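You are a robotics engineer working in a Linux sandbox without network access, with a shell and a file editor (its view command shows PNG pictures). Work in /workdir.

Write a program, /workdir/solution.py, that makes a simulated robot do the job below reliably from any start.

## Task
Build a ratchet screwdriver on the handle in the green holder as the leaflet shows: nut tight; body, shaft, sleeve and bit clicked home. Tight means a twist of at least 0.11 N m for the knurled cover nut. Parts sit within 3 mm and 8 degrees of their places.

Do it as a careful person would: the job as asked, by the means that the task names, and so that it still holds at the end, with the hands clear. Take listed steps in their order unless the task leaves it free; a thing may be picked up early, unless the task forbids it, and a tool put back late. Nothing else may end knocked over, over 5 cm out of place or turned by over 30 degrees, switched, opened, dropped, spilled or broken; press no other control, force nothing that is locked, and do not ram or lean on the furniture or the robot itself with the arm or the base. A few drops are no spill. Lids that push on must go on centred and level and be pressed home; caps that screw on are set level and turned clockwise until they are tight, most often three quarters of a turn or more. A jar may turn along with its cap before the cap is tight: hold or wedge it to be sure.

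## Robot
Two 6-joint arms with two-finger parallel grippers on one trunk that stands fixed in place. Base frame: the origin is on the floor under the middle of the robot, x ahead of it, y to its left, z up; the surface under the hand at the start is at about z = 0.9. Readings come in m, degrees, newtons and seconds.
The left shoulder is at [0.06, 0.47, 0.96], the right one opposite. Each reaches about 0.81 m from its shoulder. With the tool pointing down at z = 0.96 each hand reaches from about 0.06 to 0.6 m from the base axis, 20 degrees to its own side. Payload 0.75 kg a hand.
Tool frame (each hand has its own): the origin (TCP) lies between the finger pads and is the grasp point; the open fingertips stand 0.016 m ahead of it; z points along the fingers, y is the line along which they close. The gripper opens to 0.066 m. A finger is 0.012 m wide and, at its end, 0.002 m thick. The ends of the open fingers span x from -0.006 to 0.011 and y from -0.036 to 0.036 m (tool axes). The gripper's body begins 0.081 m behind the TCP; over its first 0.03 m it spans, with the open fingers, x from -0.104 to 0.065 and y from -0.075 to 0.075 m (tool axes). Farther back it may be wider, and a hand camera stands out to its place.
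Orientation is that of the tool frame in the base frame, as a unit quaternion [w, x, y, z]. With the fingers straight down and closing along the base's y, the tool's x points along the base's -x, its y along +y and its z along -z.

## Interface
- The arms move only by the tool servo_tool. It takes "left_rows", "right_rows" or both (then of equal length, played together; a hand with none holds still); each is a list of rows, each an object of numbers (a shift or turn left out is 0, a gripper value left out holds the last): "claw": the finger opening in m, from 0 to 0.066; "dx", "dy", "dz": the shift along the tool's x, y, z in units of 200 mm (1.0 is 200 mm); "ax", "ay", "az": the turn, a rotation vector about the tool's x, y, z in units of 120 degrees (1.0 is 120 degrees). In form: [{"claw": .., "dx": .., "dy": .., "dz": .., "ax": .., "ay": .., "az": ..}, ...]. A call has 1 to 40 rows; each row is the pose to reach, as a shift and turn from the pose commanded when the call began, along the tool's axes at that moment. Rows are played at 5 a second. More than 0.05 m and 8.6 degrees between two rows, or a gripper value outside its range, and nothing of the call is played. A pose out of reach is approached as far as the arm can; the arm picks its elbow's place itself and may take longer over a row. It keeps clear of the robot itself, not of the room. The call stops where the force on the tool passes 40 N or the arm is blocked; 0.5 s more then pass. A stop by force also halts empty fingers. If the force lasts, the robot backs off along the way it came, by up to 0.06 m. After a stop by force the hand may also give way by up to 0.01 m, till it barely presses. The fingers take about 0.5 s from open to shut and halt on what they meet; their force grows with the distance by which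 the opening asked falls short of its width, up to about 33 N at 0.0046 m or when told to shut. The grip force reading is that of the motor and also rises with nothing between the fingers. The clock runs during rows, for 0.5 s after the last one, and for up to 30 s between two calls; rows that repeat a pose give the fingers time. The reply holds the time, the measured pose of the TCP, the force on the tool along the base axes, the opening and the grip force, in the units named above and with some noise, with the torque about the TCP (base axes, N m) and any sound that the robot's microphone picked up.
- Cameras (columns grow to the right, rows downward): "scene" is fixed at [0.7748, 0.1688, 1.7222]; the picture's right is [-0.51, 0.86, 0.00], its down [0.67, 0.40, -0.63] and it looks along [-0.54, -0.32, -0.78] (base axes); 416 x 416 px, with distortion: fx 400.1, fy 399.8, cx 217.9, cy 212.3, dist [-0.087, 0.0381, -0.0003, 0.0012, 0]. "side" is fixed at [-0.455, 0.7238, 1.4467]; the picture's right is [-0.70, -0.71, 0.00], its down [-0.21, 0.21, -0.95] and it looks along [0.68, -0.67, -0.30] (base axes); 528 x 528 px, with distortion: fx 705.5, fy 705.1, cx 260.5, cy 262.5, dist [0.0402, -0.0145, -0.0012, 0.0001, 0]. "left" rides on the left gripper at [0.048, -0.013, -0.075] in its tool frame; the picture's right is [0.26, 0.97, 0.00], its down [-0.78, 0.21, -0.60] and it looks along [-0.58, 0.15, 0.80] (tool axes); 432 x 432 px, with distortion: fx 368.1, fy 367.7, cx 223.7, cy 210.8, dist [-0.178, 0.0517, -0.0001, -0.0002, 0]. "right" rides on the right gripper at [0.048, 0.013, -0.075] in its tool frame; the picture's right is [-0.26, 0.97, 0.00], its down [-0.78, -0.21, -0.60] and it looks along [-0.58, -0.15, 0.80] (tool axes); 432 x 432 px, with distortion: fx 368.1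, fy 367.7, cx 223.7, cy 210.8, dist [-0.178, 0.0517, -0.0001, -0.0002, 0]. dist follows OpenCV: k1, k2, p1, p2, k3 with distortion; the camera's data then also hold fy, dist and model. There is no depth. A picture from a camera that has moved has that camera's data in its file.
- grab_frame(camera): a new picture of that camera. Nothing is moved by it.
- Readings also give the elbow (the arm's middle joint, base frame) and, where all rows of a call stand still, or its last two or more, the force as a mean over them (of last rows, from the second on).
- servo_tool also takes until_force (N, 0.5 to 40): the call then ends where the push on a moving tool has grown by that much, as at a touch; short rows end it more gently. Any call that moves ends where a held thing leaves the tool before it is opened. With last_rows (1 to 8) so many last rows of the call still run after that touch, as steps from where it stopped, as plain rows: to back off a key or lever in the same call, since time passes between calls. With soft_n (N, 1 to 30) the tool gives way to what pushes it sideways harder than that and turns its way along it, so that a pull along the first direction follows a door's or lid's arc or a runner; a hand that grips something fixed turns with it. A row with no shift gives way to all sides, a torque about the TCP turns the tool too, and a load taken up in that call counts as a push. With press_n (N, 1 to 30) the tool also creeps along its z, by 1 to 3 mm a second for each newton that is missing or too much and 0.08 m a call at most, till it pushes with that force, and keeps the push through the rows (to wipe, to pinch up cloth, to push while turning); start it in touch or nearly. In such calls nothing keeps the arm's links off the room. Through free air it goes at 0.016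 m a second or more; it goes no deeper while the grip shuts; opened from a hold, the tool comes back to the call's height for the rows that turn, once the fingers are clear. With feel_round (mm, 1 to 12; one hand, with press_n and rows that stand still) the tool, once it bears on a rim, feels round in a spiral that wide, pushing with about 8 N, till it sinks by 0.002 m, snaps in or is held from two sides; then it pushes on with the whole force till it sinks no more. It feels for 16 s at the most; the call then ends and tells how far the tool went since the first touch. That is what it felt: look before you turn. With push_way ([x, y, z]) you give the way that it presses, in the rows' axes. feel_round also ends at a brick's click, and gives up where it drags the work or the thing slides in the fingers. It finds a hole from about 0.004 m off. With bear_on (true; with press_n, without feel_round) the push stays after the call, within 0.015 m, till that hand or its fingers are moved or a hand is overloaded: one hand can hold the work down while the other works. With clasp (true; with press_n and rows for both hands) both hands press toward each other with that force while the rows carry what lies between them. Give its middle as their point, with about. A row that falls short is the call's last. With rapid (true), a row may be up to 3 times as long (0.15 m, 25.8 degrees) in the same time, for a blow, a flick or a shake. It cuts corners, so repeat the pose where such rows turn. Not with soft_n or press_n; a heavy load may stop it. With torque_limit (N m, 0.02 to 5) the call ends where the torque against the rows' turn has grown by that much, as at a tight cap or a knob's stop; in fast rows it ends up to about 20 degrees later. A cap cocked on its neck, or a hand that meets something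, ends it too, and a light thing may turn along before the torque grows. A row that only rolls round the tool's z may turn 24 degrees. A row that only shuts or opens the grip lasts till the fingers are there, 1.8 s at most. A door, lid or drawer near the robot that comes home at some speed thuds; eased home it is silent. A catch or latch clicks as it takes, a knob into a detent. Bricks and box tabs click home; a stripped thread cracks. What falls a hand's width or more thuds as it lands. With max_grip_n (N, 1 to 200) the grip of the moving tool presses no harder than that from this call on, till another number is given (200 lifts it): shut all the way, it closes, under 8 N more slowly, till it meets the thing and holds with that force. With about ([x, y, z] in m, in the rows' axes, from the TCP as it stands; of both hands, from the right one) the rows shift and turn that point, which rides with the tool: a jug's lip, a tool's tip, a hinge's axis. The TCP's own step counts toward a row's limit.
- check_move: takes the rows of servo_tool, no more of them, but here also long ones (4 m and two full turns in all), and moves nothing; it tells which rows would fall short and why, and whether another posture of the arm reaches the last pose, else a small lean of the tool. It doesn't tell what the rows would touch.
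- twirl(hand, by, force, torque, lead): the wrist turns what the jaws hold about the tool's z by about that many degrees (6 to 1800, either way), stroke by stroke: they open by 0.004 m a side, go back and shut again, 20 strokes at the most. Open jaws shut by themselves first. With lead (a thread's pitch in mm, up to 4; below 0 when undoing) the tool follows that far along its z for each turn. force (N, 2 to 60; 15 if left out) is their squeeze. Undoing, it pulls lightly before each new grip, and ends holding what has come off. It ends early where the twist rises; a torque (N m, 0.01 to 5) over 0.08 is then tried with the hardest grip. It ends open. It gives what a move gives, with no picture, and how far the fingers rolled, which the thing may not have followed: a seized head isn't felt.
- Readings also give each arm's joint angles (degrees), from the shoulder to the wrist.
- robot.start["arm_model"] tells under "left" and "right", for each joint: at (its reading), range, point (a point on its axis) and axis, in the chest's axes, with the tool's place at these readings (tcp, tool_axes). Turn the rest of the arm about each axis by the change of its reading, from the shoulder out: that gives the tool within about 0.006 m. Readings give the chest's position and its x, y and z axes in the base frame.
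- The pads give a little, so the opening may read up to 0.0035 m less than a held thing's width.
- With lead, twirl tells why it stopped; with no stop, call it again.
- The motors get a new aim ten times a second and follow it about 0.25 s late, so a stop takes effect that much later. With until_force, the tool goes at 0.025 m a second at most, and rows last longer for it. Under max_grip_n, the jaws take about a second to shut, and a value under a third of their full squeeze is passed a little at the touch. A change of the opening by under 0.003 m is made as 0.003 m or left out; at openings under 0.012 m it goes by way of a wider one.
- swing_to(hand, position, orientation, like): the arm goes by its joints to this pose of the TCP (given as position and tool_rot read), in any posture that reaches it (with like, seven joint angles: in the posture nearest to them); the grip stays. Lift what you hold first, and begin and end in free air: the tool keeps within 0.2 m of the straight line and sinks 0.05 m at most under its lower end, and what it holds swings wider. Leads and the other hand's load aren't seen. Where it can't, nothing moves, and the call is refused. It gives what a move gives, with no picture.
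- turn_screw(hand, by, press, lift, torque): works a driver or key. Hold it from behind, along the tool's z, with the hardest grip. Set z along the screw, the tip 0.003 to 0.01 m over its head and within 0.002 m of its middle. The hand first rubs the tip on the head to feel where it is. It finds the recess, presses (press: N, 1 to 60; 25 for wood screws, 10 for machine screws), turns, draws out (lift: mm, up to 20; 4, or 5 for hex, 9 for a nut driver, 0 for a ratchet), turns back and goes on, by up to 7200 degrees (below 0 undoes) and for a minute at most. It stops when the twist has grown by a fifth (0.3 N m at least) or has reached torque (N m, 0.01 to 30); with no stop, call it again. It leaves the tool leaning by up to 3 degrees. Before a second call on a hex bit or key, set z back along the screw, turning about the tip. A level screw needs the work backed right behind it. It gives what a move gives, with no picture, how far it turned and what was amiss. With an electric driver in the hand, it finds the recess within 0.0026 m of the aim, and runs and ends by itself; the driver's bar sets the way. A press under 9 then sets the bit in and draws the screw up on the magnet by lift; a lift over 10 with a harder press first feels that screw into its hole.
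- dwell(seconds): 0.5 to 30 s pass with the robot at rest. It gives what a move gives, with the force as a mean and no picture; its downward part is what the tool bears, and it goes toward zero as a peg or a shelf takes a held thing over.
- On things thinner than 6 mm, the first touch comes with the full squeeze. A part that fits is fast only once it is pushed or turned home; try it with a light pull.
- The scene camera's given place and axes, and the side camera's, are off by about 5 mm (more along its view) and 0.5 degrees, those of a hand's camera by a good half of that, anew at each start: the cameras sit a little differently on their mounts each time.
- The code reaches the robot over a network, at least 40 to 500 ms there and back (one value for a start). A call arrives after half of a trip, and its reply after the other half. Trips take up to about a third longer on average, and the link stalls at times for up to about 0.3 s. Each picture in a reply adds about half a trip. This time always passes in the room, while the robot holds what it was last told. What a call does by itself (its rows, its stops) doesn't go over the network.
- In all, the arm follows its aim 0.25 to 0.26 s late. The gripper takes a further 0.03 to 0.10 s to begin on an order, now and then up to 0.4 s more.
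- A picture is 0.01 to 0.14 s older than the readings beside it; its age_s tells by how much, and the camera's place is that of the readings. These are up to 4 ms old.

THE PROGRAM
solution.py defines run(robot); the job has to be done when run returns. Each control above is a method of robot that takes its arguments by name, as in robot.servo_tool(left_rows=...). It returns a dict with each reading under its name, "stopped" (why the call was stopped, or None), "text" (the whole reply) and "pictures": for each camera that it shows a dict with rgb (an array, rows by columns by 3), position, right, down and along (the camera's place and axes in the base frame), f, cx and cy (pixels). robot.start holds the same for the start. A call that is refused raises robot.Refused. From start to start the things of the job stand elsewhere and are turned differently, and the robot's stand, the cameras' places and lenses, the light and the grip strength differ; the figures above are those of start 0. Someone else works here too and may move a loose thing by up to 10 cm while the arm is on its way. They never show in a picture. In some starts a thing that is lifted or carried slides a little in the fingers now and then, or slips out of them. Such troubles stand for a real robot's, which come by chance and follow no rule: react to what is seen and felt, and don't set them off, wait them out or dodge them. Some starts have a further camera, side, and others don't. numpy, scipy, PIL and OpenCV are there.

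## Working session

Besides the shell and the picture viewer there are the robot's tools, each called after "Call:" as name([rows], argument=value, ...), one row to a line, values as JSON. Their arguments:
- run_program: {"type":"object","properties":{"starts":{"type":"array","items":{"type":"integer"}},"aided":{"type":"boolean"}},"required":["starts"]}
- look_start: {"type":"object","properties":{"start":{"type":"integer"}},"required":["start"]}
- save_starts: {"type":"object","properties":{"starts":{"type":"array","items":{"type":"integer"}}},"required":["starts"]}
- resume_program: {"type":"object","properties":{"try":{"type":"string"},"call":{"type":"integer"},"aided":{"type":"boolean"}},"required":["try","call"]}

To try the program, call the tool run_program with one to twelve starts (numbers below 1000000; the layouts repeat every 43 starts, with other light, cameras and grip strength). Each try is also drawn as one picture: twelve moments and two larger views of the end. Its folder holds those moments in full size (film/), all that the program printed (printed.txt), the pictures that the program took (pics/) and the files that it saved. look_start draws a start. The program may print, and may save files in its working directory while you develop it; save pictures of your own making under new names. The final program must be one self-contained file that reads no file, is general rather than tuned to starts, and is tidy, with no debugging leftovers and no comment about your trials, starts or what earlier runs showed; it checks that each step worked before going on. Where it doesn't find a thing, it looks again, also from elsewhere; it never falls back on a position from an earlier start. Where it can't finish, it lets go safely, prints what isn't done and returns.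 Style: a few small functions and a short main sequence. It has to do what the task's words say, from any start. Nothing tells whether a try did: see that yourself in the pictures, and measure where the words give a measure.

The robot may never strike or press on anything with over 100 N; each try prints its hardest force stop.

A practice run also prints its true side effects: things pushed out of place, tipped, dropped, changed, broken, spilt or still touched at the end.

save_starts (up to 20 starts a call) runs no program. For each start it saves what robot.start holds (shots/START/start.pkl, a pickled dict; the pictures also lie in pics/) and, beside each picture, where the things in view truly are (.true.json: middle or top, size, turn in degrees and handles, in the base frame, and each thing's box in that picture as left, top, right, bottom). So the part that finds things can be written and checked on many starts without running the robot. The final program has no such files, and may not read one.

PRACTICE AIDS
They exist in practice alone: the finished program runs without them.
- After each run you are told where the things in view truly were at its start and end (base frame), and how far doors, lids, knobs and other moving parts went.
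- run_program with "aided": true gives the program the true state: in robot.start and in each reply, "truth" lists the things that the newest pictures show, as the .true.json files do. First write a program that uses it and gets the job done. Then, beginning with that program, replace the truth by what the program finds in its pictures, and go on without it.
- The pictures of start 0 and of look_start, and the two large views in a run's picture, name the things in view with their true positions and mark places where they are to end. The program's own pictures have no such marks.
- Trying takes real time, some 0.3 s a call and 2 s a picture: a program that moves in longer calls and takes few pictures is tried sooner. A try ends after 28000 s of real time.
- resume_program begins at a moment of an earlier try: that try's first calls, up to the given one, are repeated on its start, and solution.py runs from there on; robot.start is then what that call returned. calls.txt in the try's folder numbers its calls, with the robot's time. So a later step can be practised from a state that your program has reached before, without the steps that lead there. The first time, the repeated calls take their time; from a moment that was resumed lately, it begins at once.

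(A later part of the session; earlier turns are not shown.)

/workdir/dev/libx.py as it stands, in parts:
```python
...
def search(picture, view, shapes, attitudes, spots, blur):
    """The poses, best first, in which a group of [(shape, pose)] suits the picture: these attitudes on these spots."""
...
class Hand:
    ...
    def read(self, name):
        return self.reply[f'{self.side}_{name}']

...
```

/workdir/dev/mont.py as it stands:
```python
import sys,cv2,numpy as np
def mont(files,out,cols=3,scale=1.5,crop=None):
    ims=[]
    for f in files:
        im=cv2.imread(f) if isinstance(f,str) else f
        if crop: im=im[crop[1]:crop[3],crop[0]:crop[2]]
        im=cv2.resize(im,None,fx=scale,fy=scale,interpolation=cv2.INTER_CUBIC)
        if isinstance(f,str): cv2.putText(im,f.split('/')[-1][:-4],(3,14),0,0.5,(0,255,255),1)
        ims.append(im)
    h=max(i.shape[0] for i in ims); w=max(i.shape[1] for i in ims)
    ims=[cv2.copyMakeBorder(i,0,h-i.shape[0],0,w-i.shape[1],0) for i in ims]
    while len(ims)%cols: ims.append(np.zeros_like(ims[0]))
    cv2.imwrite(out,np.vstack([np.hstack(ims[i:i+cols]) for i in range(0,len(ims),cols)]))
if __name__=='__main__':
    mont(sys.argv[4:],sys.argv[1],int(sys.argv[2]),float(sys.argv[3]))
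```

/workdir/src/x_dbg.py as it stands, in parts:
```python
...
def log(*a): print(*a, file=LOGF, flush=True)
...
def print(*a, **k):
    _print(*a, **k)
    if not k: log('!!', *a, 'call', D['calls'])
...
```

```bash
cd /workdir/src; cat h_work.py; cat x_dbg.py x_drop.py
```

```text
# ---------------------------------------------------------------- handling the parts

ATTEMPTS = 8
# for a part that does not go in: mm farther from the camera, which tells depth least well, and degrees of twist
VARIATIONS = (0, 0), (0, 0), (-1, 0), (1, 0), (0, 8), (0, -8), (-2, 0), (2, 0), (0, 16), (0, -16), (0, 24), (0, -24), (0, 30)


def check(bench, hand, part, spread):
    """Looks at the part; if it is not where it should be, it counts as lost."""
    part.known = part.shown(look(bench, hand, part, {part: spread}), 0.4)
    require(part.known, f'the {part.name} is not where it was')


def clearance(bench, hand, tool):
    """How many mm the fingers are above the ground, with the tool in this pose."""
    points = np.vstack([apply(pose, shape.skin) for shape, pose in hand.fingers(tool, hand.width())])
    return (points - bench.ground(points))[:, 2].min() / MM


def pick(bench, part, move):
    def tool(height):
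        return shift(z=height) @ part.pose() @ move.pick

    hand, obstacles = move.hand, Obstacles(bench.known(but=part))
    opening = next((move.width + gap for gap in (15, 12) if obstacles.room(hand, tool(0), move.width + gap) > 2), move.width + 9)
    clear = (part.points()[:, 2].max() - (tool(0) @ TIP)[2, 3]) / MM + 5
    travel(bench, hand, tool(clear + 20), opening)
    check(bench, hand, part, STANDING)
    hand.move(tool(clear + 3))
    check(bench, hand, part, STANDING / 2)
    hand.settle(tool(clear + 3), TIP, 1, 3)
    hand.move(tool(2), step=6)
    check(bench, hand, part, STANDING / 2)
    hand.settle(tool(2), TIP, 0.5, 1.5)
    if clearance(bench, hand, tool(0)) > 1.5:
        hand.dip(tool(-0.5), TIP)
    else:
        for opening in (opening, move.width + 3):
            hand.grip(opening)
            hand.touch(TIP)
        hand.correct(shift(z=-np.clip(clearance(bench, hand, hand.pose()), -3, 3)) @ hand.pose())
    off = change(np.eye(4), inv(hand.pose() @ TIP) @ tool(0) @ TIP)
    part.width = hand.grip(0)
    part.known = bool(max(1.5, 0.6 * min(move.width, part.kind.width)) < part.width < move.width + 4)
    require(part.known, f'the fingers have missed the {part.name}')
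    sunk = part.kind.mouth if part.parent is bench.host(part) else (bench.ground(part.points()) - part.points()).max() / MM
    part.parent, part.local = hand, TIP @ nudged(np.eye(4), off * [1, 0, 1, 0, 1, 0]) @ inv(move.hold @ TIP)
    hand.rise(14 + sunk)


def set_down(bench, hand, part, goal):
    """Brings the held part down till it rests at its goal on the table or the board."""
    travel(bench, hand, shift(z=20) @ goal.pose() @ inv(part.local))
    watch(bench, hand, bench.board, part, HELD)
    hand.move(shift(z=9) @ goal.pose() @ inv(part.local))
    look(bench, hand, bench.board, {part: HELD / 2})
    hand.settle(shift(z=6) @ goal.pose() @ inv(part.local), part.local, 1.5, 2)
    hand.touch(part.local)


def insert(bench, hand, part, place, goal):
    """Brings the held part down into its goal, as far as it goes freely; after a miss, a little aside or turned."""
    def tool(height, aside=(0, 0), twist=0):
        return shift(*aside, height) @ goal.pose() @ spin(z=twist) @ inv(part.local)

    def looks_right(spread, closely=False):
        matches = watch(bench, hand, place.parent, part, spread, closely)
        require(hand.width() > part.width / 2, f'the {part.name} has slipped out')
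        require(part.shown(matches, 0.36), f'the {part.name} is askew in the fingers')
        return any(match > 0.45 and thing.root() is place.parent.root() for thing, match in matches.items())

    drift = np.zeros(2)
    for attempt, (farther, twist) in enumerate(VARIATIONS):
        travel(bench, hand, tool(place.mouth + 18))
        if not looks_right(HELD, closely=attempt % 4 == 1 or not attempt and part.name == 'shaft'):
            hand.checked = None
            continue
        hand.move(tool(place.mouth + 6, twist=twist))
        looks_right(HELD / 2)
        sight = (goal.pose() - hand.pose() @ hand.mount)[:2, 3]
        aside = farther * sight / np.linalg.norm(sight) + np.random.normal(0, min(0.1 * attempt, 0.5), 2) - drift
        if part.name.startswith('pawl'):
            aside += 0.08 * (place.parent.pose()[:2, :2] @ part.kind.seat[:2])
        hand.enter(tool(place.mouth, aside, twist), part.local)
        hand.sink(tool(place.depth, aside, twist), part.local)
        straight = part.shown(watch(bench, hand, place.parent, part, HELD / 2), 0.3)
        if straight and hand.above(tool(place.depth), part.local) < min(4.5, (place.mouth - place.depth) / 2):
            return
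        drift = 0.6 * drift + 0.4 * np.clip((part.pose() - goal.pose())[:2, 3] / MM - aside, -2, 2)
        hand.rise(place.mouth + 5 - hand.above(tool(0), part.local))
    raise Mishap(f'the {part.name} does not go in')


def carry(bench, part, move):
    """Takes the part, unless it is held already, to the move's target and lets go of it."""
    hand, place, goal, sure = move.hand, move.place, Thing('goal', None), upright(part.pose())
    goal.put(place.parent or bench.footing(move.target), move.target)
    if part.parent is not hand:
        pick(bench, part, move)
    if place.mouth:
        insert(bench, hand, part, place, goal)
    else:
        set_down(bench, hand, part, goal)
    top = (part.points()[:, 2].max() - (hand.pose() @ TIP)[2, 3]) / MM
    hand.grip(max(hand.width() + 7, part.kind.width + 6))
    kept = [0, 0, 0.6 * (part.kind.push is not None)] if place.mouth else [1, 1, 0]
    part.put(goal.parent, frame((part.pose() - goal.pose())[:3, 3] * kept) @ goal.pose())
    hand.rise(top + 12)
    if not sure:
        part.known = still_there(bench, part)


def push(bench, part):
    """Presses the part down till it clicks: with the fingertips on its top, or the pointed bit between them."""
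    hand, kind, obstacles = bench.right, part.kind, Obstacles(bench.known(but=part))
    pointed, opening = kind.name == 'bit', kind.push or 0
    corner, top = shift(8.8, 0, 16), shift(z=16 if pointed else kind.height)
    ways = np.array([top @ pointing(heading, lean) @ inv(corner)
                     for heading in (50, 90, 130, -50, -90, -130) for lean in range(3, 46, 4)])
    way = ways[np.argmin([strain(hand, tool) + crowding(obstacles, hand, tool, opening) for tool in part.pose() @ ways])]
    travel(bench, hand, shift(z=22) @ part.pose() @ way, opening)
    check(bench, hand, part, SEATED)
    hand.move(shift(z=6) @ part.pose() @ way)
    check(bench, hand, part, SEATED / 2)
    if pointed:
        hand.settle(part.pose() @ way, corner, 0.5)
        part.known = hand.grip(0) > 2.5
        part.missed = not part.known
        require(part.known, f'the fingers have missed the {part.name}')
    else:
        hand.enter(part.pose() @ way, corner)
    for force in (12, 18, 23, 27) if kind.push is not None else (6,):
        if not hand.clicked and hand.above(bench.seat(part) @ way, corner) > -5:
            hand.press(corner, force)
    hand.grip(opening)
    part.local[2, 3] = kind.seat[2] * MM
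    hand.rise(20)


def stroke(hand, tools):
    """Turns what the hand grips through these poses; returns the twists felt on the way."""
    twists = []
    for pair in zip(tools[1::2], tools[2::2]):
        hand.move(*pair, learn=False)
        twists.append(-np.dot(hand.read('torque'), hand.reading()[:3, 2]))
        if min(twists[-2:]) > 0.17 and len(twists) > 1:
            break
    return twists


def tighten(bench, nut):
    """Turns the nut clockwise, stroke by stroke, till it is down and the fingers slip on it."""
    hand, obstacles, angles = bench.right, Obstacles(bench.known(but=nut)), range(60, -61, -15)
    ways = np.array([[spin(z=angle) for angle in angles] @ grasp for grasp in grasps(nut, nut.pose()).holds])
    strains = strain(hand, nut.pose() @ ways).max(1)
    way = next((ways[k] for k in np.argsort(strains)
                if min(obstacles.room(hand, tool, 50) for tool in nut.pose() @ ways[k, ::2]) > 1), ways[strains.argmin()])
    travel(bench, hand, shift(z=25) @ nut.pose() @ way[0], 50)
    check(bench, hand, nut, SEATED * [1, 1, 1, 1, 1, 0])
    for count in range(16):
        hand.move(nut.pose() @ way[0], step=8)
        check(bench, hand, nut, SEATED * [1, 1, 0.5, 1, 1, 0])
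        hand.settle(nut.pose() @ way[0], TIP, 0.7, 1.5)
        hand.grip(0, 26 if count < 12 else 200)
        twists = stroke(hand, [shift(z=-0.05 * k) @ tool for k, tool in enumerate(nut.pose() @ way)])
        hand.grip(50)
        if min(twists[-2:]) > 0.17:
            return hand.rise(25)
        hand.move(*(nut.pose() @ way)[-3::-2], step=30)
    raise Mishap('the nut does not get tight')


def secure(bench, part):
    """Gets a part that is on its host home, and makes sure that it is."""
    hand, kind = bench.right, part.kind
    check(bench, hand, part, SEATED)
    if kind.name == 'nut':
        tighten(bench, part)
    elif kind.push is not None and not hand.clicked or proud(part) > 2:
        push(bench, part)
    if kind.name == 'nut' or kind.push is not None or proud(part) > 2:
        check(bench, hand, part, SEATED)
    require(proud(part) < (2 if kind.push is None or hand.clicked else 0.5), f'the {part.name} is not home')
    part.local = shift(*kind.seat) @ spin(z=azimuth(part.local[:, 0]))


def put_down(bench, hand, part):
    """Sets the held part down wherever that works; it will have to be looked for."""
    obstacles, hold = Obstacles(bench.known(but=part)), inv(part.local)[None]
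    places = [stand(bench, part, attitude, obstacles) for attitude in (np.eye(4), lying(part))]
    for place in [spare_hole(bench), *places[::-1]] if part.name == 'shaft' else places[::-1 if part.name == 'bit' else 1]:
        move = easiest(hand, Grasps(hold, hold, np.array([hand.width()]), np.zeros(1)), place, obstacles)
        if move.hand and part.parent is hand:
            with suppress(Mishap):
                carry(bench, part, move)
                part.known = False
    require(part.parent is not hand, f'the {part.name} can not be put down')


def write_off(bench, part):
    """Notes that the part has left the fingers: it will have dropped into its seat or straight down."""
    pose, seat, part.known = part.pose(), bench.seat(part), False
    if np.linalg.norm((seat - pose)[:2, 3]) < 10 * MM:
        part.put(bench.host(part), seat @ spin(z=azimuth((inv(seat) @ pose)[:, 0])))
    else:
        pose = frame(bench.ground(pose[None, :3, 3])[0])
        part.put(bench.footing(pose), pose)


def recover(bench):
    """After a mishap the hands let go of what is not theirs, back off, and put down what they still hold."""
    for hand in bench.hands:
        if (part := bench.load(hand)) and hand.grip(0) < part.width / 2:
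            write_off(bench, part)
        if not hand.resting():
            with suppress(Mishap, bench.robot.Refused):
                if not bench.load(hand):
                    hand.grip(hand.width() + 6)
                hand.move(within_reach(hand, shift(z=35) @ hand.pose()), step=6, learn=False)
            with suppress(bench.robot.Refused):
                hand.swing(hand.reading())
        if bench.load(hand):
            put_down(bench, hand, part)


def persist(bench, job, *arguments):
    """Does a job; after a mishap it goes on from what has come of that."""
    for attempt in range(ATTEMPTS):
        try:
            if attempt:
                recover(bench)
            return job(bench, *arguments)
        except (Mishap, bench.robot.Refused) as mishap:
            print(trouble := str(mishap))
    raise Mishap(trouble)


def mount(bench, part):
    """Gets the part from wherever it is to its seat. One that has twice not gone home is lifted off and set on anew."""
    for _ in range(7):
        if not part.known:
            find(bench, part)
        if part.parent is bench.host(part) and (part.misfits < 2 or proud(part) < 1):
            part.misfits += 1
            return secure(bench, part)
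        move, part.misfits = next_move(bench, part), 0
        part.known = bool(move.hand)
        require(move.hand, f'the hands find no way to take the {part.name} to its place')
        carry(bench, part, move)
    raise Mishap(f'the {part.name} has not got to its seat')


def fetch_early(bench, part):
    """Finds the loose part, and moves it now if the finished screwdriver would be in the way of taking it."""
    if not part.known:
        find(bench, part)
    later = bench.finished(but=part)
    if (late := next_move(later, part)).cost > 4 * RELAY and (early := next_move(bench, part, later)).cost < late.cost + 20:
        carry(bench, part, early)
        require(part.known, f'the {part.name} is not where it was put')


def withdraw(bench):
    for hand in bench.hands:
        if not hand.resting():
            park(bench, hand)


def run(robot):
    bench = Bench(robot)
    left = list(bench.parts)
    try:
        persist(bench, survey)
        with suppress(Mishap):
            persist(bench, fetch_early, left[-1])
        while left:
            bench.right.clicked = False
            persist(bench, mount, left[0])
            left.pop(0)
    except Mishap:
        print('Not done:', ', '.join(part.name for part in left))
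        with suppress(Mishap):
            persist(bench, recover)
    with suppress(Mishap):
        persist(bench, withdraw)


import pickle, os, time, traceback
LOGF = open('log.txt', 'w')
np.set_printoptions(suppress=True, linewidth=200)
D = dict(n=0, calls=0, last=None, fits=[], t0=time.time(), rep=None)
def log(*a): print(*a, file=LOGF, flush=True)
_print = print
def print(*a, **k):
    _print(*a, **k)
    if not k: log('!!', *a, 'call', D['calls'])
def fmt(v): return '[' + ' '.join(f'{a:.1f}' for a in np.asarray(v) / UNITS[:len(v)]) + ']'
def draw(pic, shapes, name, scale=2):
    im = cv2.resize((255 * (pic.rgb[..., ::-1] / 255.) ** .75).astype(np.uint8), None, fx=scale, fy=scale, interpolation=cv2.INTER_CUBIC)
    if shapes:
        for p in pic.outline(shapes, 3)[2]: cv2.circle(im, tuple(np.round(((p + .5) * scale - .5) * 16).astype(int)), 11, (0, 0, 255), -1, cv2.LINE_AA, 4)
    cv2.imwrite(name + '.jpg', im, [1, 85])
WORD = {'body': 'ratchet body', 'nut': 'cover nut', 'bit': 'head bit', 'handle': 'bare', 'holder': 'bare'}
def tru(name):
    w = WORD.get(name, name.split()[0])
    return ' | '.join(f"{t['centre'][:2]} y{t['yaw']:.0f} t{t['tilt']} z{t['foot_top_z'][0]}" for t in (D['last'] or {}).get('truth', []) if w in t['name'] and 'socket' not in t['name'])
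class Counted:
    def __init__(s, r): s.r = r; s.start = r.start; s.Refused = r.Refused
    def __getattr__(s, k):
        def f(**a):
            D['calls'] += 1; r = getattr(s.r, k)(**a)
            if k == 'grab_frame': D['last'] = r
            else:
                D['rep'] = r
                extra = [l for l in r['text'].split('\n') if l and not l.startswith(('left', 'right', 'chest', 'clock', 'stops so', 'stopped'))]
                if extra or r['stopped']: log('     <', D['calls'], r['stopped'] or '', *[e[:150] for e in extra])
            return r
        return f
def force(h): return f"F{list(h.read('wrist_force'))} w{h.width():.1f}"
def wrap(name):
    def deco(g):
        f = globals()[name]; globals()[name] = lambda *a, **k: g(f, *a, **k)
    return deco
@wrap('fit')
def _(f, picture, scene, spread):
    r = f(picture, scene, spread); D['fits'].append((picture, scene(r[1]), r)); return r
@wrap('look')
def _(f, bench, hand, anchor, loose={}, picture=None):
    D['fits'] = []; old = hand.pose(); olds = {t: t.pose() for t in loose}; locs = {t: t.local for t in loose}; d = hand.doubt()[0]
    m = f(bench, hand, anchor, loose, picture)
    if D.get('quiet'): D['quiet'] -= 1; D['among'].append(m.get(next(iter(loose)), 0)); return m
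    D['n'] += 1
    pic, shapes, r = max(D['fits'], key=lambda e: e[2][0]); who = next(iter(loose), anchor)
    draw(pic, shapes, f"{D['n']:03d}{who.name.replace(' ', '')}")
    D.setdefault('shots', []).append((D['n'], hand.side, D['last']['pictures'].get(hand.side), old, hand.mount, hand.width()))
    log('   look', D['n'], hand.side[0], 'd%.1f' % d, fmt(change(old, hand.pose())), '/'.join('%.2f' % e[2][0] for e in D['fits']), f'{anchor.name}:{m.get(anchor, -1):.2f}' * (anchor is not who),
        f'{who.name}:{m.get(who, -1):.2f}', *[fmt(change(locs[t], t.local)) for t in loose], 'T', tru(who.name))
    return m
@wrap('sight')
def _(f, picture, camera, *a):
    D['fits'] = []; t0 = time.time(); s, pose = f(picture, camera, *a); D['n'] += 1
    if D['fits']: pic, shapes, r = max(D['fits'], key=lambda e: e[2][0]); draw(pic, shapes, f"{D['n']:03d}sight")
    log('   sight', D['n'], *['%.2f' % e[2][0] for e in D['fits']], pose is not None and (pose[:3, 3].round(3).tolist(), round(pose[2, 2], 1), round(azimuth(pose[:, 0 if pose[2, 2] > .7 else 2]))), '%.0fs' % (time.time() - t0))
    return s, pose
@wrap('glance')
def _(f, bench, part, hand, spots):
    r = f(bench, part, hand, spots); log('  glance', part.name, '%.2f' % r[0], r[1] is not None and apply(r[1], part.shape.skin).mean(0).round(3).tolist(), 'T', tru(part.name)); return r
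@wrap('next_move')
def _(f, bench, part, later=None):
    t0 = time.time(); m = f(bench, part, later); q = lambda t: (joints(m.hand.side, t) / DEG).round().astype(int).tolist()
    lean = lambda t: round(np.arccos(-t[2, 2]) / DEG * np.sign(-t[2, 0]))
    if m.hand: log(' plan', part.name, m.hand.side, 'cost %.0f' % m.cost, 'lean', lean(part.pose() @ m.pick), lean(m.target @ m.hold), 'w%.0f' % m.width, 'to', getattr(m.place.parent, 'name', 'table'), 'up' * bool(upright(m.target)), m.target[:3, 3].round(3).tolist(), q(part.pose() @ m.pick), q(m.target @ m.hold), '%.0fs' % (time.time() - t0))
    else: log(' plan none')
    return m
@wrap('pick')
def _(f, bench, part, move):
    f(bench, part, move); log('  picked', force(move.hand))
@wrap('insert')
def _(f, bench, hand, part, place, goal):
    f(bench, hand, part, place, goal); log('  release', fmt(change(goal.pose(), part.pose())), force(hand))
@wrap('set_down')
def _(f, bench, hand, part, goal):
    f(bench, hand, part, goal); log('  release', fmt(change(goal.pose(), part.pose())), force(hand))
@wrap('look_among')
def _(f, bench, hand, anchor, part, spread, candidates, picture):
    D['quiet'] = len(candidates); D['among'] = []; m = f(bench, hand, anchor, part, spread, candidates, picture)
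    log('    among', *['%.0f' % (100 * v) for v in D['among']], fmt(change(candidates[0], part.local)), 'yaw %.0f' % azimuth(part.pose()[:, 0])); return m
@wrap('stroke')
def _(f, hand, tools):
    r = f(hand, tools); log('  stroke', np.round(r, 2), force(hand)); return r
@wrap('recover')
def _(f, bench):
    log(' recover', [getattr(bench.load(h), 'name', None) for h in bench.hands], [round(h.width(), 1) for h in bench.hands]); f(bench)
@wrap('find')
def _(f, bench, part):
    log(' find', part.name); f(bench, part); log(' found', part.pose()[:3, 3].round(3), 'T', tru(part.name))
@wrap('mount')
def _(f, bench, part):
    state = [{k: v for k, v in h.__dict__.items() if k != 'robot'} for h in bench.hands], [(getattr(t.parent, 'name', None), t.local, t.known) for t in bench.things], D['calls'], D['n']
    for h in state[0]: h['reply'] = {k: v for k, v in h['reply'].items() if k != 'pictures'}
    name = f"state_{part.name.replace(' ', '')}"; D[name] = D.get(name, -1) + 1; pickle.dump(state, open(name + str(D[name] or '') + '.pkl', 'wb'))
    log('MOUNT', part.name, 'call', D['calls'], 'clock', D['rep']['clock'], 'real %.0f' % (time.time() - D['t0'])); f(bench, part)
    log('DONE', part.name, 'yaw %.0f' % azimuth(part.pose()[:, 0]), 'T', tru(part.name))
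for _name in ('enter', 'sink', 'press'):
    def _w(f, name):
        def g(self, a, b):
            c = D['calls']; f(self, a, b)
            log('    ', name, fmt(change(a @ b, self.pose() @ b)) if name != 'press' else b, force(self), D['calls'] - c)
        return g
    setattr(Hand, _name, _w(getattr(Hand, _name), _name))
def resumed(robot, path):
    H, T, D['calls'], D['n'] = pickle.load(open(path, 'rb')); Hand.mount_error = lambda s: np.zeros(6)
    bench = Bench(robot); by = {t.name: t for t in bench.things}; D['rep'] = H[0]['reply']
    for h, d in zip(bench.hands, H): h.__dict__.update(d)
    for t, (p, l, k) in zip(bench.things, T): t.parent, t.local, t.known = by.get(p), l, k
    bench.leaflet.shape = bench.leaflet.shape.mask()
    return bench
@wrap('run')
def _(f, robot):
    try: f(Counted(robot))
    except Exception: log(traceback.format_exc()); raise
    finally: pickle.dump(D.get('shots'), open('shots.pkl', 'wb')); log('END calls', D['calls'], 'real %.0f' % (time.time() - D['t0']))


DROP = dict(todo=None)
@wrap('fly')
def _(f, bench, hand, goal, opening):
    load = bench.load(hand)
    if DROP['todo'] is None:
        rng = np.random.default_rng(); k = rng.integers(3); DROP['todo'] = {p.name for p in bench.parts[k::3]}; log('DROPS', DROP['todo'])
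    if not load or load.name not in DROP['todo']:
        return f(bench, hand, goal, opening)
    DROP['todo'].remove(load.name); hand.recall(goal)
    way = hand.way(route(hand, goal, hand.width(), Obstacles(bench.known(but=load)), load), 20)
    k = int(np.random.uniform(1, min(len(way), 9)))
    hand.drive(joints(hand.side, way[:k]) - hand.offsets)
    hand.drive(joints(hand.side, way[k:k + 2]) - hand.offsets, hand.width() + 14)
    log('DROPPED', load.name, 'row', k, 'of', len(way), load.pose()[:3, 3].round(3)); hand.grip(0)
    raise Mishap('test drop')
```

```bash
cd /workdir/runs; ls | tail -14 | tr '\n' ' '; echo; for d in 036_* 037_*; do n=$(grep -c thud $d/log.txt); m=$(grep -c DROPPED $d/log.txt); echo -n "$d:$n/$m "; done; echo; grep -h thud 03[67]_*/log.txt | sed 's/[0-9]\+/N/' | sort | uniq -c | head; grep -n "MOUNT pawl 2" -A24 037_start17/log.txt | cut -c1-190 | head -48
```

```text
036_start2 036_start3 036_start6 036_start8 037_start0 037_start12 037_start15 037_start17 037_start19 037_start20 037_start21 037_start22 037_start23 037_start24 
036_start0:0/0 036_start11:0/0 036_start12:0/0 036_start14:0/0 036_start15:0/0 036_start16:0/0 036_start17:0/0 036_start18:0/0 036_start2:0/0 036_start3:0/0 036_start6:0/0 036_start8:0/0 037_start0:1/4 037_start12:1/3 037_start15:2/4 037_start17:1/4 037_start19:0/2 037_start20:2/4 037_start21:0/4 037_start22:1/3 037_start23:1/2 037_start24:2/3 
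      9      < N  heard: thud
      1      < N  heard: thud, thud
      1      < N  heard: thud, thud, thud
150:MOUNT pawl 2 call 263 clock 648.1 real 720
151- plan pawl 2 left cost 66 lean 10 10 w5 to table up [0.292, -0.018, 0.9] [-51, 11, 98, 8, 64, -46] [-65, 33, 67, 1, 70, -5] 13s
152-   look 95 l d4.0 [1.6 -0.4 -1.2 0.1 -0.2 0.0] 0.61  pawl 2:0.57 [-0.4 -0.2 -0.0 0.2 -0.0 0.0] T [0.373, -0.16] y87 t0 z1.019 | [0.35, 0.153] y-100 t0 z0.916
153-   look 96 l d0.8 [-0.0 0.0 -0.1 -0.0 0.1 -0.1] 0.61  pawl 2:0.55 [0.0 0.1 -0.0 0.1 0.0 0.3] T [0.373, -0.16] y87 t0 z1.019 | [0.35, 0.153] y-100 t0 z0.916
154-   look 97 l d0.7 [0.2 -0.0 -0.1 -0.1 0.1 0.1] 0.63  pawl 2:0.64 [0.1 0.1 -0.0 0.1 0.1 -0.3] T [0.373, -0.16] y87 t0 z1.019 | [0.35, 0.153] y-100 t0 z0.916
155-  picked F[-1.9, 2.2, -2.7] w3.8
156-   look 98 l d4.0 [-0.5 -0.8 -1.3 0.0 -0.2 0.2] 0.69 board:0.82 pawl 2:0.74 [-0.0 -0.0 -0.0 -0.1 0.2 -0.5] T [0.373, -0.16] y87 t0 z1.019 | [0.291, -0.019] y-152 t0 z0.916
157-   look 99 l d0.8 [0.2 0.2 0.1 0.0 -0.0 0.0] 0.60 board:0.74 pawl 2:0.70 [-0.0 -0.0 -0.0 -0.0 0.1 -0.2] T [0.373, -0.16] y87 t0 z1.019 | [0.291, -0.018] y-153 t0 z0.906
158-  release [-0.7 0.4 0.0 0.9 0.2 0.1] F[-1.3, 2.3, 2.4] w3.8
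159- plan pawl 2 right cost 12 lean 0 0 w5 to body up [0.377, -0.177, 1.019] [63, 33, 66, 0, 81, -57] [42, 15, 73, 0, 93, 41] 0s
160-   look 100 r d4.0 [-0.0 -0.1 -0.9 0.3 0.2 -0.0] 0.76  pawl 2:0.76 [-0.0 -0.3 -0.0 -0.0 0.0 -1.2] T [0.373, -0.16] y87 t0 z1.019 | [0.291, -0.017] y-153 t0 z0.9
161-   look 101 r d0.8 [0.2 0.3 0.2 0.0 -0.0 -0.0] 0.73  pawl 2:0.75 [0.0 -0.1 -0.0 -0.0 0.1 0.5] T [0.373, -0.16] y87 t0 z1.019 | [0.291, -0.017] y-153 t0 z0.9
162-   look 102 r d0.8 [0.1 -0.0 -0.0 -0.0 -0.0 0.0] 0.74  pawl 2:0.78 [-0.1 -0.1 -0.0 0.0 -0.0 -0.2] T [0.373, -0.16] y87 t0 z1.019 | [0.291, -0.017] y-153 t0 z0.9
163-  picked F[-2.7, -6.0, -2.8] w3.8
164-   look 103 r d4.0 [0.8 -0.2 -0.0 -0.0 0.1 0.0] 0.57 body:0.54 pawl 2:0.71 [0.4 -0.1 -0.2 0.1 1.4 -0.1] T [0.373, -0.16] y87 t0 z1.019 | [0.375, -0.179] y90 t0 z1.056
165-   look 104 r d1.0 [0.1 0.1 0.3 -0.0 -0.0 0.0] 0.55 body:0.51 pawl 2:0.52 [-0.1 0.0 0.1 -0.0 -0.4 0.2] T [0.373, -0.16] y87 t0 z1.019 | [0.374, -0.18] y89 t2 z1.047
166-     enter [-0.0 0.3 -2.0 -1.1 0.9 -0.5] F[0.6, -0.8, -1.1] w3.8 2
167-     sink [1.1 1.2 3.4 0.8 -0.7 -0.1] F[0.5, -0.2, 8.6] w3.8 5
168-   look 105 r d0.9 [0.0 0.1 -0.5 0.1 -0.1 0.1] 0.57/0.58 body:0.55 pawl 2:-1.00 [-0.0 -0.0 -0.0 0.0 0.1 -0.1] T [0.374, -0.16] y87 t1 z1.019 | [0.374, -0.18] y90 t2 z1.031
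169-  release [0.7 0.9 10.0 0.7 -1.1 -0.1] F[0.5, -0.2, 8.6] w3.8
170-   look 106 r d0.9 [0.3 -0.1 0.5 0.0 0.1 -0.1] 0.54/0.55  pawl 2:0.23 [-0.1 -0.2 -1.1 0.4 -0.2 0.1] T [0.373, -0.16] y87 t0 z1.019 | [0.373, -0.183] y90 t35 z1.031
171-!! the pawl 2 is not where it was call 318
172- recover [None, None] [10.9, 10.9]
173:MOUNT pawl 2 call 321 clock 775.8 real 824
174- find pawl 2
175-   look 107 r d0.5 [-0.0 0.0 -0.0 -0.0 -0.0 -0.0] 0.61/0.62  pawl 2:0.33 [-0.1 0.0 -0.5 -0.1 -0.1 -0.2] T [0.373, -0.16] y87 t0 z1.019 | [0.373, -0.183] y90 t35 z1.031
176-    among 29 12 17 18 22 22 19 17 [-0.1 -0.0 -3.6 0.1 -0.1 -0.2] yaw -178
177-   look 108 r d0.5 [0.0 -0.0 0.0 0.0 0.0 0.0] 0.61/0.61 holder:0.62 pawl 2:0.36 [-0.0 0.0 -0.1 -0.0 -0.0 -0.1] T [0.373, -0.16] y87 t0 z1.019 | [0.373, -0.183] y90 t35 z1.031
178-    among 37 22 15 31 29 24 23 24 25 19 20 24 19 20 0 17 22 35 [-0.0 0.0 0.0 -0.0 -0.0 -0.1] yaw -178
179-   look 109 l d4.0 [3.8 0.5 -1.3 -0.2 -0.2 -0.3] 0.57/0.58 board:0.81 pawl 2:0.08 [-2.4 -2.1 -0.0 -0.1 0.0 1.5] T [0.373, -0.16] y87 t0 z1.019 | [0.373, -0.183] y90 t35 z1.031
180-   look 110 l d0.5 [-0.0 -0.0 -0.0 0.0 -0.0 0.0] 0.58/0.58 board:0.82 pawl 2:0.09 [-0.0 0.0 -0.0 -0.0 0.0 0.0] T [0.373, -0.16] y87 t0 z1.019 | [0.373, -0.183] y90 t35 z1.031
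181-    among 9 4 4 4 5 8 8 6 7 7 6 6 11 7 5 8 9 5 [-0.1 0.0 -0.0 -0.0 0.0 0.0] yaw -7
182-   look 111 r d4.0 [-1.5 3.1 -2.2 0.4 -0.2 -0.1] 0.60  board:0.84 T [0.376, 0.128] y-100 t0 z0.9
183-   sight 112 0.38 0.21 0.32 0.25 0.27 0.17 ([0.381, -0.01, 0.928], np.float64(0.0), -8) 2s
184-   sight 113 0.35 0.44 0.56 0.13 0.53 0.21 ([0.236, -0.113, 0.902], np.float64(0.0), 72) 2s
185-   sight 114 0.15 0.09 0.08 0.11 0.13 0.07 ([0.452, 0.039, 0.902], np.float64(0.0), 74) 1s
186-   sight 115 0.23 0.21 0.29 0.21 0.21 0.18 ([0.256, -0.209, 0.902], np.float64(0.0), -88) 2s
187-   sight 116 0.24 0.25 0.23 0.21 0.19 0.21 ([0.382, -0.012, 0.902], np.float64(0.0), -9) 1s
188-  glance pawl 2 0.87 [0.24, -0.099, 0.903] T [0.373, -0.16] y87 t0 z1.019 | [0.373, -0.183] y90 t35 z1.031
189-   look 117 r d3.4 [3.8 3.0 1.7 0.1 -0.1 -0.1] 0.74  board:0.90 T [0.376, 0.128] y-100 t0 z0.9
190-   sight 118 0.44 0.41 0.38 0.41 0.36 0.37 ([0.243, -0.11, 0.902], np.float64(0.0), 92) 2s
191-   sight 119 0.44 0.41 0.38 0.41 0.36 0.37 ([0.243, -0.11, 0.902], np.float64(0.0), 92) 2s
192-  glance pawl 2 0.55 [0.242, -0.095, 0.903] T [0.373, -0.16] y87 t0 z1.019 | [0.373, -0.183] y90 t35 z1.031
193-   look 120 r d4.0 [1.7 1.3 -1.6 -0.0 0.2 -0.2] 0.61  board:0.90 T 
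194-   sight 121 0.21 0.18 0.22 0.20 0.21 0.23 ([0.417, 0.193, 0.928], np.float64(0.0), 82) 1s
195-   sight 122 0.39 0.22 0.13 0.26 0.35 0.21 ([0.562, 0.116, 0.902], np.float64(0.0), 77) 0s
196-   sight 123 0.39 0.31 0.13 0.26 0.21 0.20 ([0.562, 0.116, 0.902], np.float64(0.0), 77) 0s
197-   sight 124 0.25 0.41 0.19 0.30 0.18 0.16 ([0.42, -0.203, 0.902], np.float64(0.0), 92) 2s
```

```bash
cd /workdir/runs/037_start17; python ../../dev/mont.py /workdir/v/a.png 3 0.6 104*.jpg 105*.jpg 106*.jpg; cd ..; grep -h "MOUNT pawl" -A40 03[67]_*/log.txt | grep "sink \[" | awk '{print $4}' | tr '\n' ' '; echo; for p in body bush pawl gear collar nut shaft magnet sleeve bit; do echo -n "$p: "; awk -v p=$p '/^MOUNT/{cur=$2} /sink \[/{s=$4} /release/{if(cur==p && s!="") printf "%s ", s; s=""}' 03[67]_*/log.txt; echo; done
```

```text
-0.2 0.4 -0.5 0.3 0.0 -2.8 -0.4 0.6 0.4 -1.2 0.8 0.3 -0.9 0.0 0.5 -0.4 0.2 0.6 0.6 -0.2 0.3 0.6 -0.0 -1.1 0.3 1.6 -2.0 0.1 0.3 -0.1 0.1 -1.1 0.1 0.0 -0.4 -0.2 -0.1 0.4 0.5 3.4 0.3 -0.5 0.6 -0.5 -0.1 0.5 -1.1 3.0 0.8 -1.1 -0.2 -0.1 
body: 0.1 -0.6 0.0 -0.8 0.7 -0.5 -0.2 -1.4 -0.0 0.7 -1.1 -0.4 -0.5 -1.2 0.3 0.2 0.6 0.8 0.3 -1.6 
bush: 1.3 0.8 0.0 0.6 -0.4 1.0 0.4 -0.9 2.0 -0.7 -0.6 1.5 -0.4 -0.4 -0.4 0.0 -0.2 -0.9 1.4 -0.3 
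pawl: -0.2 0.4 0.3 0.0 -0.4 0.6 -1.2 0.8 -0.9 0.0 -0.4 0.2 0.6 -0.2 -0.0 -1.1 1.6 -2.0 0.3 -0.1 -1.1 0.1 0.3 0.0 -0.2 -0.1 0.5 3.4 0.3 -0.5 0.6 -0.5 0.5 -1.1 0.1 3.0 0.3 -1.1 -0.1 -0.5 
gear: -0.5 -2.8 0.4 0.3 0.5 0.6 0.3 0.3 0.1 0.1 0.5 -0.4 0.4 -0.3 -0.5 -0.1 -0.6 0.8 -0.2 0.4 
collar: 1.2 0.8 1.0 1.0 0.8 0.8 0.6 0.9 5.3 0.9 1.0 0.9 0.5 0.7 0.4 1.0 0.9 0.8 0.8 0.8 
nut: 0.7 -0.1 0.5 -0.3 -0.4 -1.5 -0.9 -0.4 -0.1 -0.1 -0.2 -0.2 -0.6 -0.8 -0.7 -0.6 -0.1 -0.4 0.3 
shaft: 0.4 -0.2 -1.0 -0.4 0.3 0.2 -2.5 -2.0 -0.3 -0.5 0.4 -1.1 -1.7 -1.0 -0.1 0.8 0.7 -1.4 -1.5 -0.7 
magnet: 1.7 1.6 0.7 0.6 2.0 0.8 1.4 2.0 2.6 2.3 1.8 0.7 2.3 0.3 1.6 -0.0 2.5 
sleeve: 0.1 -0.0 -1.4 0.6 0.4 -1.3 -0.4 1.0 0.3 0.2 1.9 0.8 -1.2 -0.1 0.5 0.2 0.8 
bit: 0.6 0.1 -0.3 0.6 0.8 2.4 0.8 0.7 -0.1 1.3 0.8 0.7 0.4 0.7 
```

View /workdir/v/a.png

```text
read_image /workdir/v/a.png failed: ret.returncode=1, ret.stderr=b'convert: the picture is 1554x5698 pixels; each side may be at most 4096\n'
```

```bash
cd /workdir/runs/037_start17; ls 104* 105* 106*; ls | grep -c jpg; python ../../dev/mont.py /workdir/v/a.png 3 0.6 104pawl2.jpg 105pawl2.jpg 106pawl2.jpg; grep -B6 -A5 "sink \[[^ ]* [^ ]* 3.0 " ../03[67]_*/log.txt | cut -c1-200 | head -20;  grep -B5 -A5 "sink \[[^ ]* [^ ]* 5.3 " ../03[67]_*/log.txt | cut -c1-200 | head -20
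```

```text
1040sight.jpg
1041sight.jpg
1042board.jpg
1043sight.jpg
1044sight.jpg
1045sight.jpg
1046sight.jpg
1047sight.jpg
1048board.jpg
1049sight.jpg
104pawl2.jpg
1050board.jpg
1051sight.jpg
1052sight.jpg
1053sight.jpg
1054sight.jpg
1055sight.jpg
1056board.jpg
1057sight.jpg
1058sight.jpg
1059sight.jpg
105pawl2.jpg
1060sight.jpg
1061sight.jpg
1062board.jpg
1063sight.jpg
1064sight.jpg
1065board.jpg
1066sight.jpg
1067sight.jpg
1068sight.jpg
1069sight.jpg
106pawl2.jpg
1432
../037_start22/log.txt-   look 86 r d0.7 [-0.3 -0.2 -1.1 0.0 0.1 0.0] 0.66  pawl 2:0.66 [0.2 -0.0 0.0 -0.1 0.0 0.3] T [0.423, -0.21] y90 t0 z1.019 | [0.396, 0.068] y-81 t0 z0.916
../037_start22/log.txt-   look 87 r d0.7 [0.3 0.2 0.4 0.0 -0.0 0.0] 0.68  pawl 2:0.73 [-0.2 0.0 -0.0 0.0 -0.1 -0.2] T [0.423, -0.21] y90 t0 z1.019 | [0.396, 0.068] y-81 t0 z0.916
../037_start22/log.txt-  picked F[-4.4, -11.4, -3.6] w3.8
../037_start22/log.txt-   look 88 r d4.0 [-0.8 -4.8 -0.2 -0.4 0.0 0.6] 0.70 body:0.74 pawl 2:0.70 [0.3 -0.0 -0.0 0.2 2.0 0.2] T [0.423, -0.21] y90 t0 z1.019 | [0.422, -0.235] y-89 t1 z1.059
../037_start22/log.txt-   look 89 r d1.1 [0.1 -0.0 -0.1 -0.0 -0.0 -0.1] 0.68 body:0.70 pawl 2:0.71 [0.1 0.0 0.0 0.1 0.4 0.1] T [0.423, -0.21] y90 t0 z1.019 | [0.421, -0.23] y-90 t3 z1.046
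../037_start22/log.txt-     enter [0.7 0.5 -2.0 -0.6 -0.0 0.4] F[1.1, 1.4, 0.3] w3.8 8
../037_start22/log.txt:     sink [2.8 1.2 3.0 0.5 -1.1 0.3] F[2.6, 2.7, 8.0] w3.8 5
../037_start22/log.txt-   look 90 r d1.0 [-0.4 -0.4 0.1 -0.0 -0.7 -0.2] 0.59/0.63 body:0.67 pawl 2:0.60 [0.4 -0.0 -0.1 -0.1 1.5 -0.3] T [0.426, -0.209] y90 t2 z1.019 | [0.425, -0.23] y-89 t4 z1.029
../037_start22/log.txt-  release [-0.4 -0.2 10.0 0.4 -1.6 -0.7] F[2.6, 2.7, 8.0] w3.8
../037_start22/log.txt-   look 91 r d1.0 [-0.4 0.6 -0.1 0.0 0.1 0.1] 0.66  pawl 2:0.60 [-0.0 -0.2 0.1 0.3 -0.2 -0.7] T [0.426, -0.21] y90 t2 z1.019 | [0.426, -0.231] y-91 t2 z1.019
../037_start22/log.txt-DONE pawl 2 yaw 0 T [0.426, -0.21] y90 t2 z1.019 | [0.426, -0.231] y-91 t2 z1.019
../037_start22/log.txt-MOUNT gear call 347 clock 839.0 real 939
../036_start6/log.txt-   look 93 r d0.7 [0.0 -0.3 0.3 -0.0 -0.0 0.1] 0.61  collar:0.62 [0.0 -0.0 -0.0 0.2 -0.2 0.0] T [0.448, 0.007] y-94 t0 z0.925
../036_start6/log.txt-  picked F[2.4, 2.6, 0.0] w37.7
../036_start6/log.txt-   look 94 r d4.0 [-0.5 -1.3 1.0 -0.2 0.0 -0.1] 0.67 body:0.70 collar:0.65 [-0.2 0.1 -0.3 -0.5 0.1 0.4] T [0.42, -0.221] y-91 t1 z1.063
../036_start6/log.txt-   look 95 r d0.8 [-0.2 1.0 0.1 0.1 0.0 -0.0] 0.66/0.66 body:0.68 collar:0.67 [0.0 0.0 -0.1 -0.1 0.0 0.1] T [0.422, -0.22] y-91 t0 z1.047
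../036_start6/log.txt-     enter [0.3 0.8 -2.9 -0.7 0.9 0.1] F[1.2, 2.1, 1.3] w37.7 5
../036_start6/log.txt:     sink [2.0 1.2 5.3 1.0 -1.1 0.0] F[2.5, 2.0, 7.5] w37.7 7
../036_start6/log.txt-   look 96 r d1.0 [0.1 0.2 -0.0 0.1 0.0 0.1] 0.51/0.59 body:0.61 collar:0.52 [2.3 0.0 3.6 -0.0 1.6 0.0] T [0.425, -0.219] y-92 t1 z1.019
../036_start6/log.txt-  release [0.2 0.4 1.1 0.5 -0.4 0.8] F[2.5, 2.0, 7.5] w37.7
../036_start6/log.txt-   look 97 r d0.8 [0.3 0.2 0.1 -0.1 0.1 -0.0] 0.62  collar:0.53 [-0.4 0.3 1.1 0.4 0.7 -0.0] T [0.423, -0.22] y-92 t0 z1.019
../036_start6/log.txt-DONE collar yaw -1 T [0.423, -0.22] y-92 t0 z1.019
../036_start6/log.txt-MOUNT nut call 418 clock 1010.9 real 885
```

View /workdir/v/a.png

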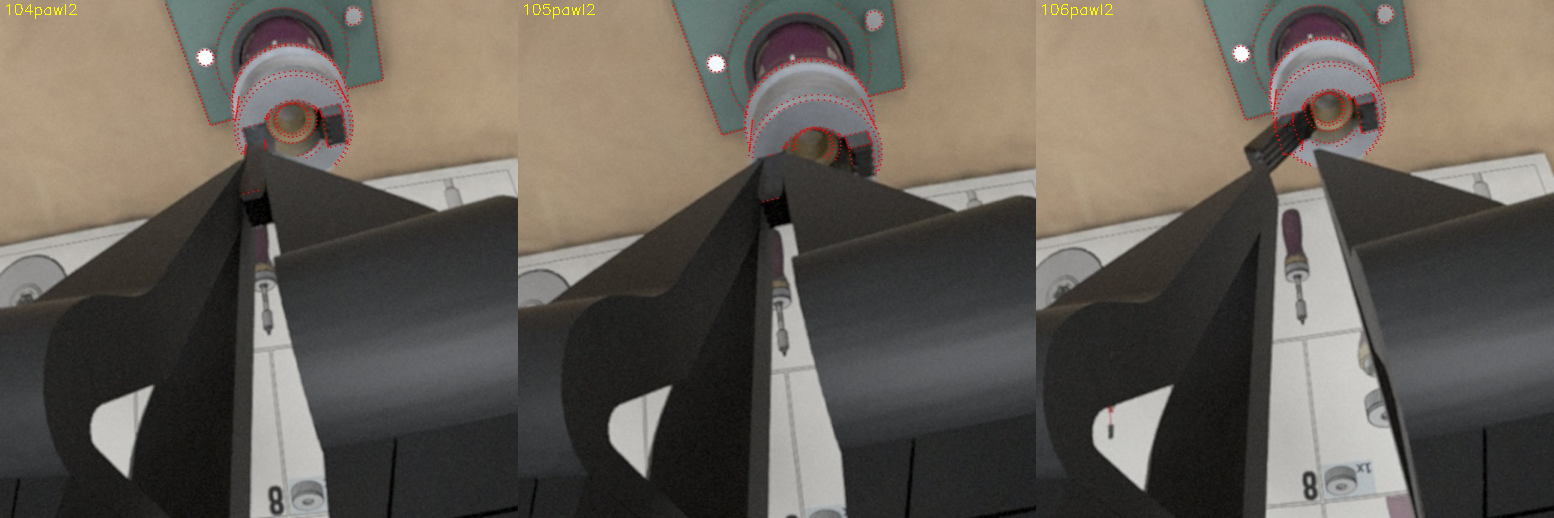

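```bash
cd /workdir/runs; python - <<'E'
import glob,re,collections
R=collections.defaultdict(list)
for f in sorted(glob.glob('03[4-7]_*/log.txt')):
    L=open(f).read().split('\n')
    for i,l in enumerate(L):
        if l.startswith('DONE'):
            name=l.split()[1]
            j=i-1
            while j>0 and 'look' not in L[j]: j-=1
            m=re.search(r':(-?[\d.]+) \[([^\]]*)\] T',L[j])
            if m: R[name].append((float(m.group(2).split()[2]),float(m.group(1)),f[:-8]))
for k,v in R.items():
    v.sort(); print(k,len(v),[(a,b,c) for a,b,c in v[:3]],[a for a,b,c in v[-3:]])
E
```

```text
body 32 [(-1.1, 0.6, '036_start11'), (-1.0, 0.53, '036_start14'), (-0.8, 0.59, '034_start11')] [-0.2, -0.1, -0.1]
bush 32 [(-1.6, 0.55, '036_start2'), (-0.7, 0.67, '036_start11'), (-0.6, 0.66, '036_start6')] [0.3, 0.3, 0.3]
pawl 64 [(-1.5, 0.72, '036_start17'), (-1.3, 0.81, '034_start3'), (-1.0, -1.0, '037_start17')] [0.2, 0.2, 0.3]
gear 32 [(-0.8, 0.65, '036_start11'), (-0.5, 0.73, '036_start15'), (-0.4, 0.54, '034_start14')] [0.4, 0.5, 0.7]
collar 32 [(0.9, 0.49, '034_start5'), (1.0, 0.48, '034_start12'), (1.0, 0.49, '037_start23')] [1.7, 1.7, 1.8]
nut 31 [(-1.1, 0.72, '034_start3'), (-0.9, 0.73, '034_start0'), (-0.8, 0.66, '036_start6')] [0.2, 0.3, 0.3]
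shaft 28 [(-1.5, 0.59, '037_start23'), (-1.2, 0.55, '034_start14'), (-1.2, 0.59, '036_start11')] [0.3, 0.4, 1.0]
magnet 28 [(-1.9, 0.38, '037_start23'), (-0.6, 0.46, '036_start2'), (-0.3, 0.53, '034_start2')] [0.6, 0.7, 0.7]
sleeve 27 [(-1.5, 0.76, '034_start2'), (-1.1, 0.76, '036_start2'), (-1.0, 0.76, '037_start0')] [0.2, 0.5, 1.0]
bit 18 [(-2.6, 0.46, '034_start5'), (-1.1, 0.48, '037_start23'), (-0.7, 0.46, '037_start12')] [0.3, 0.4, 0.4]
```

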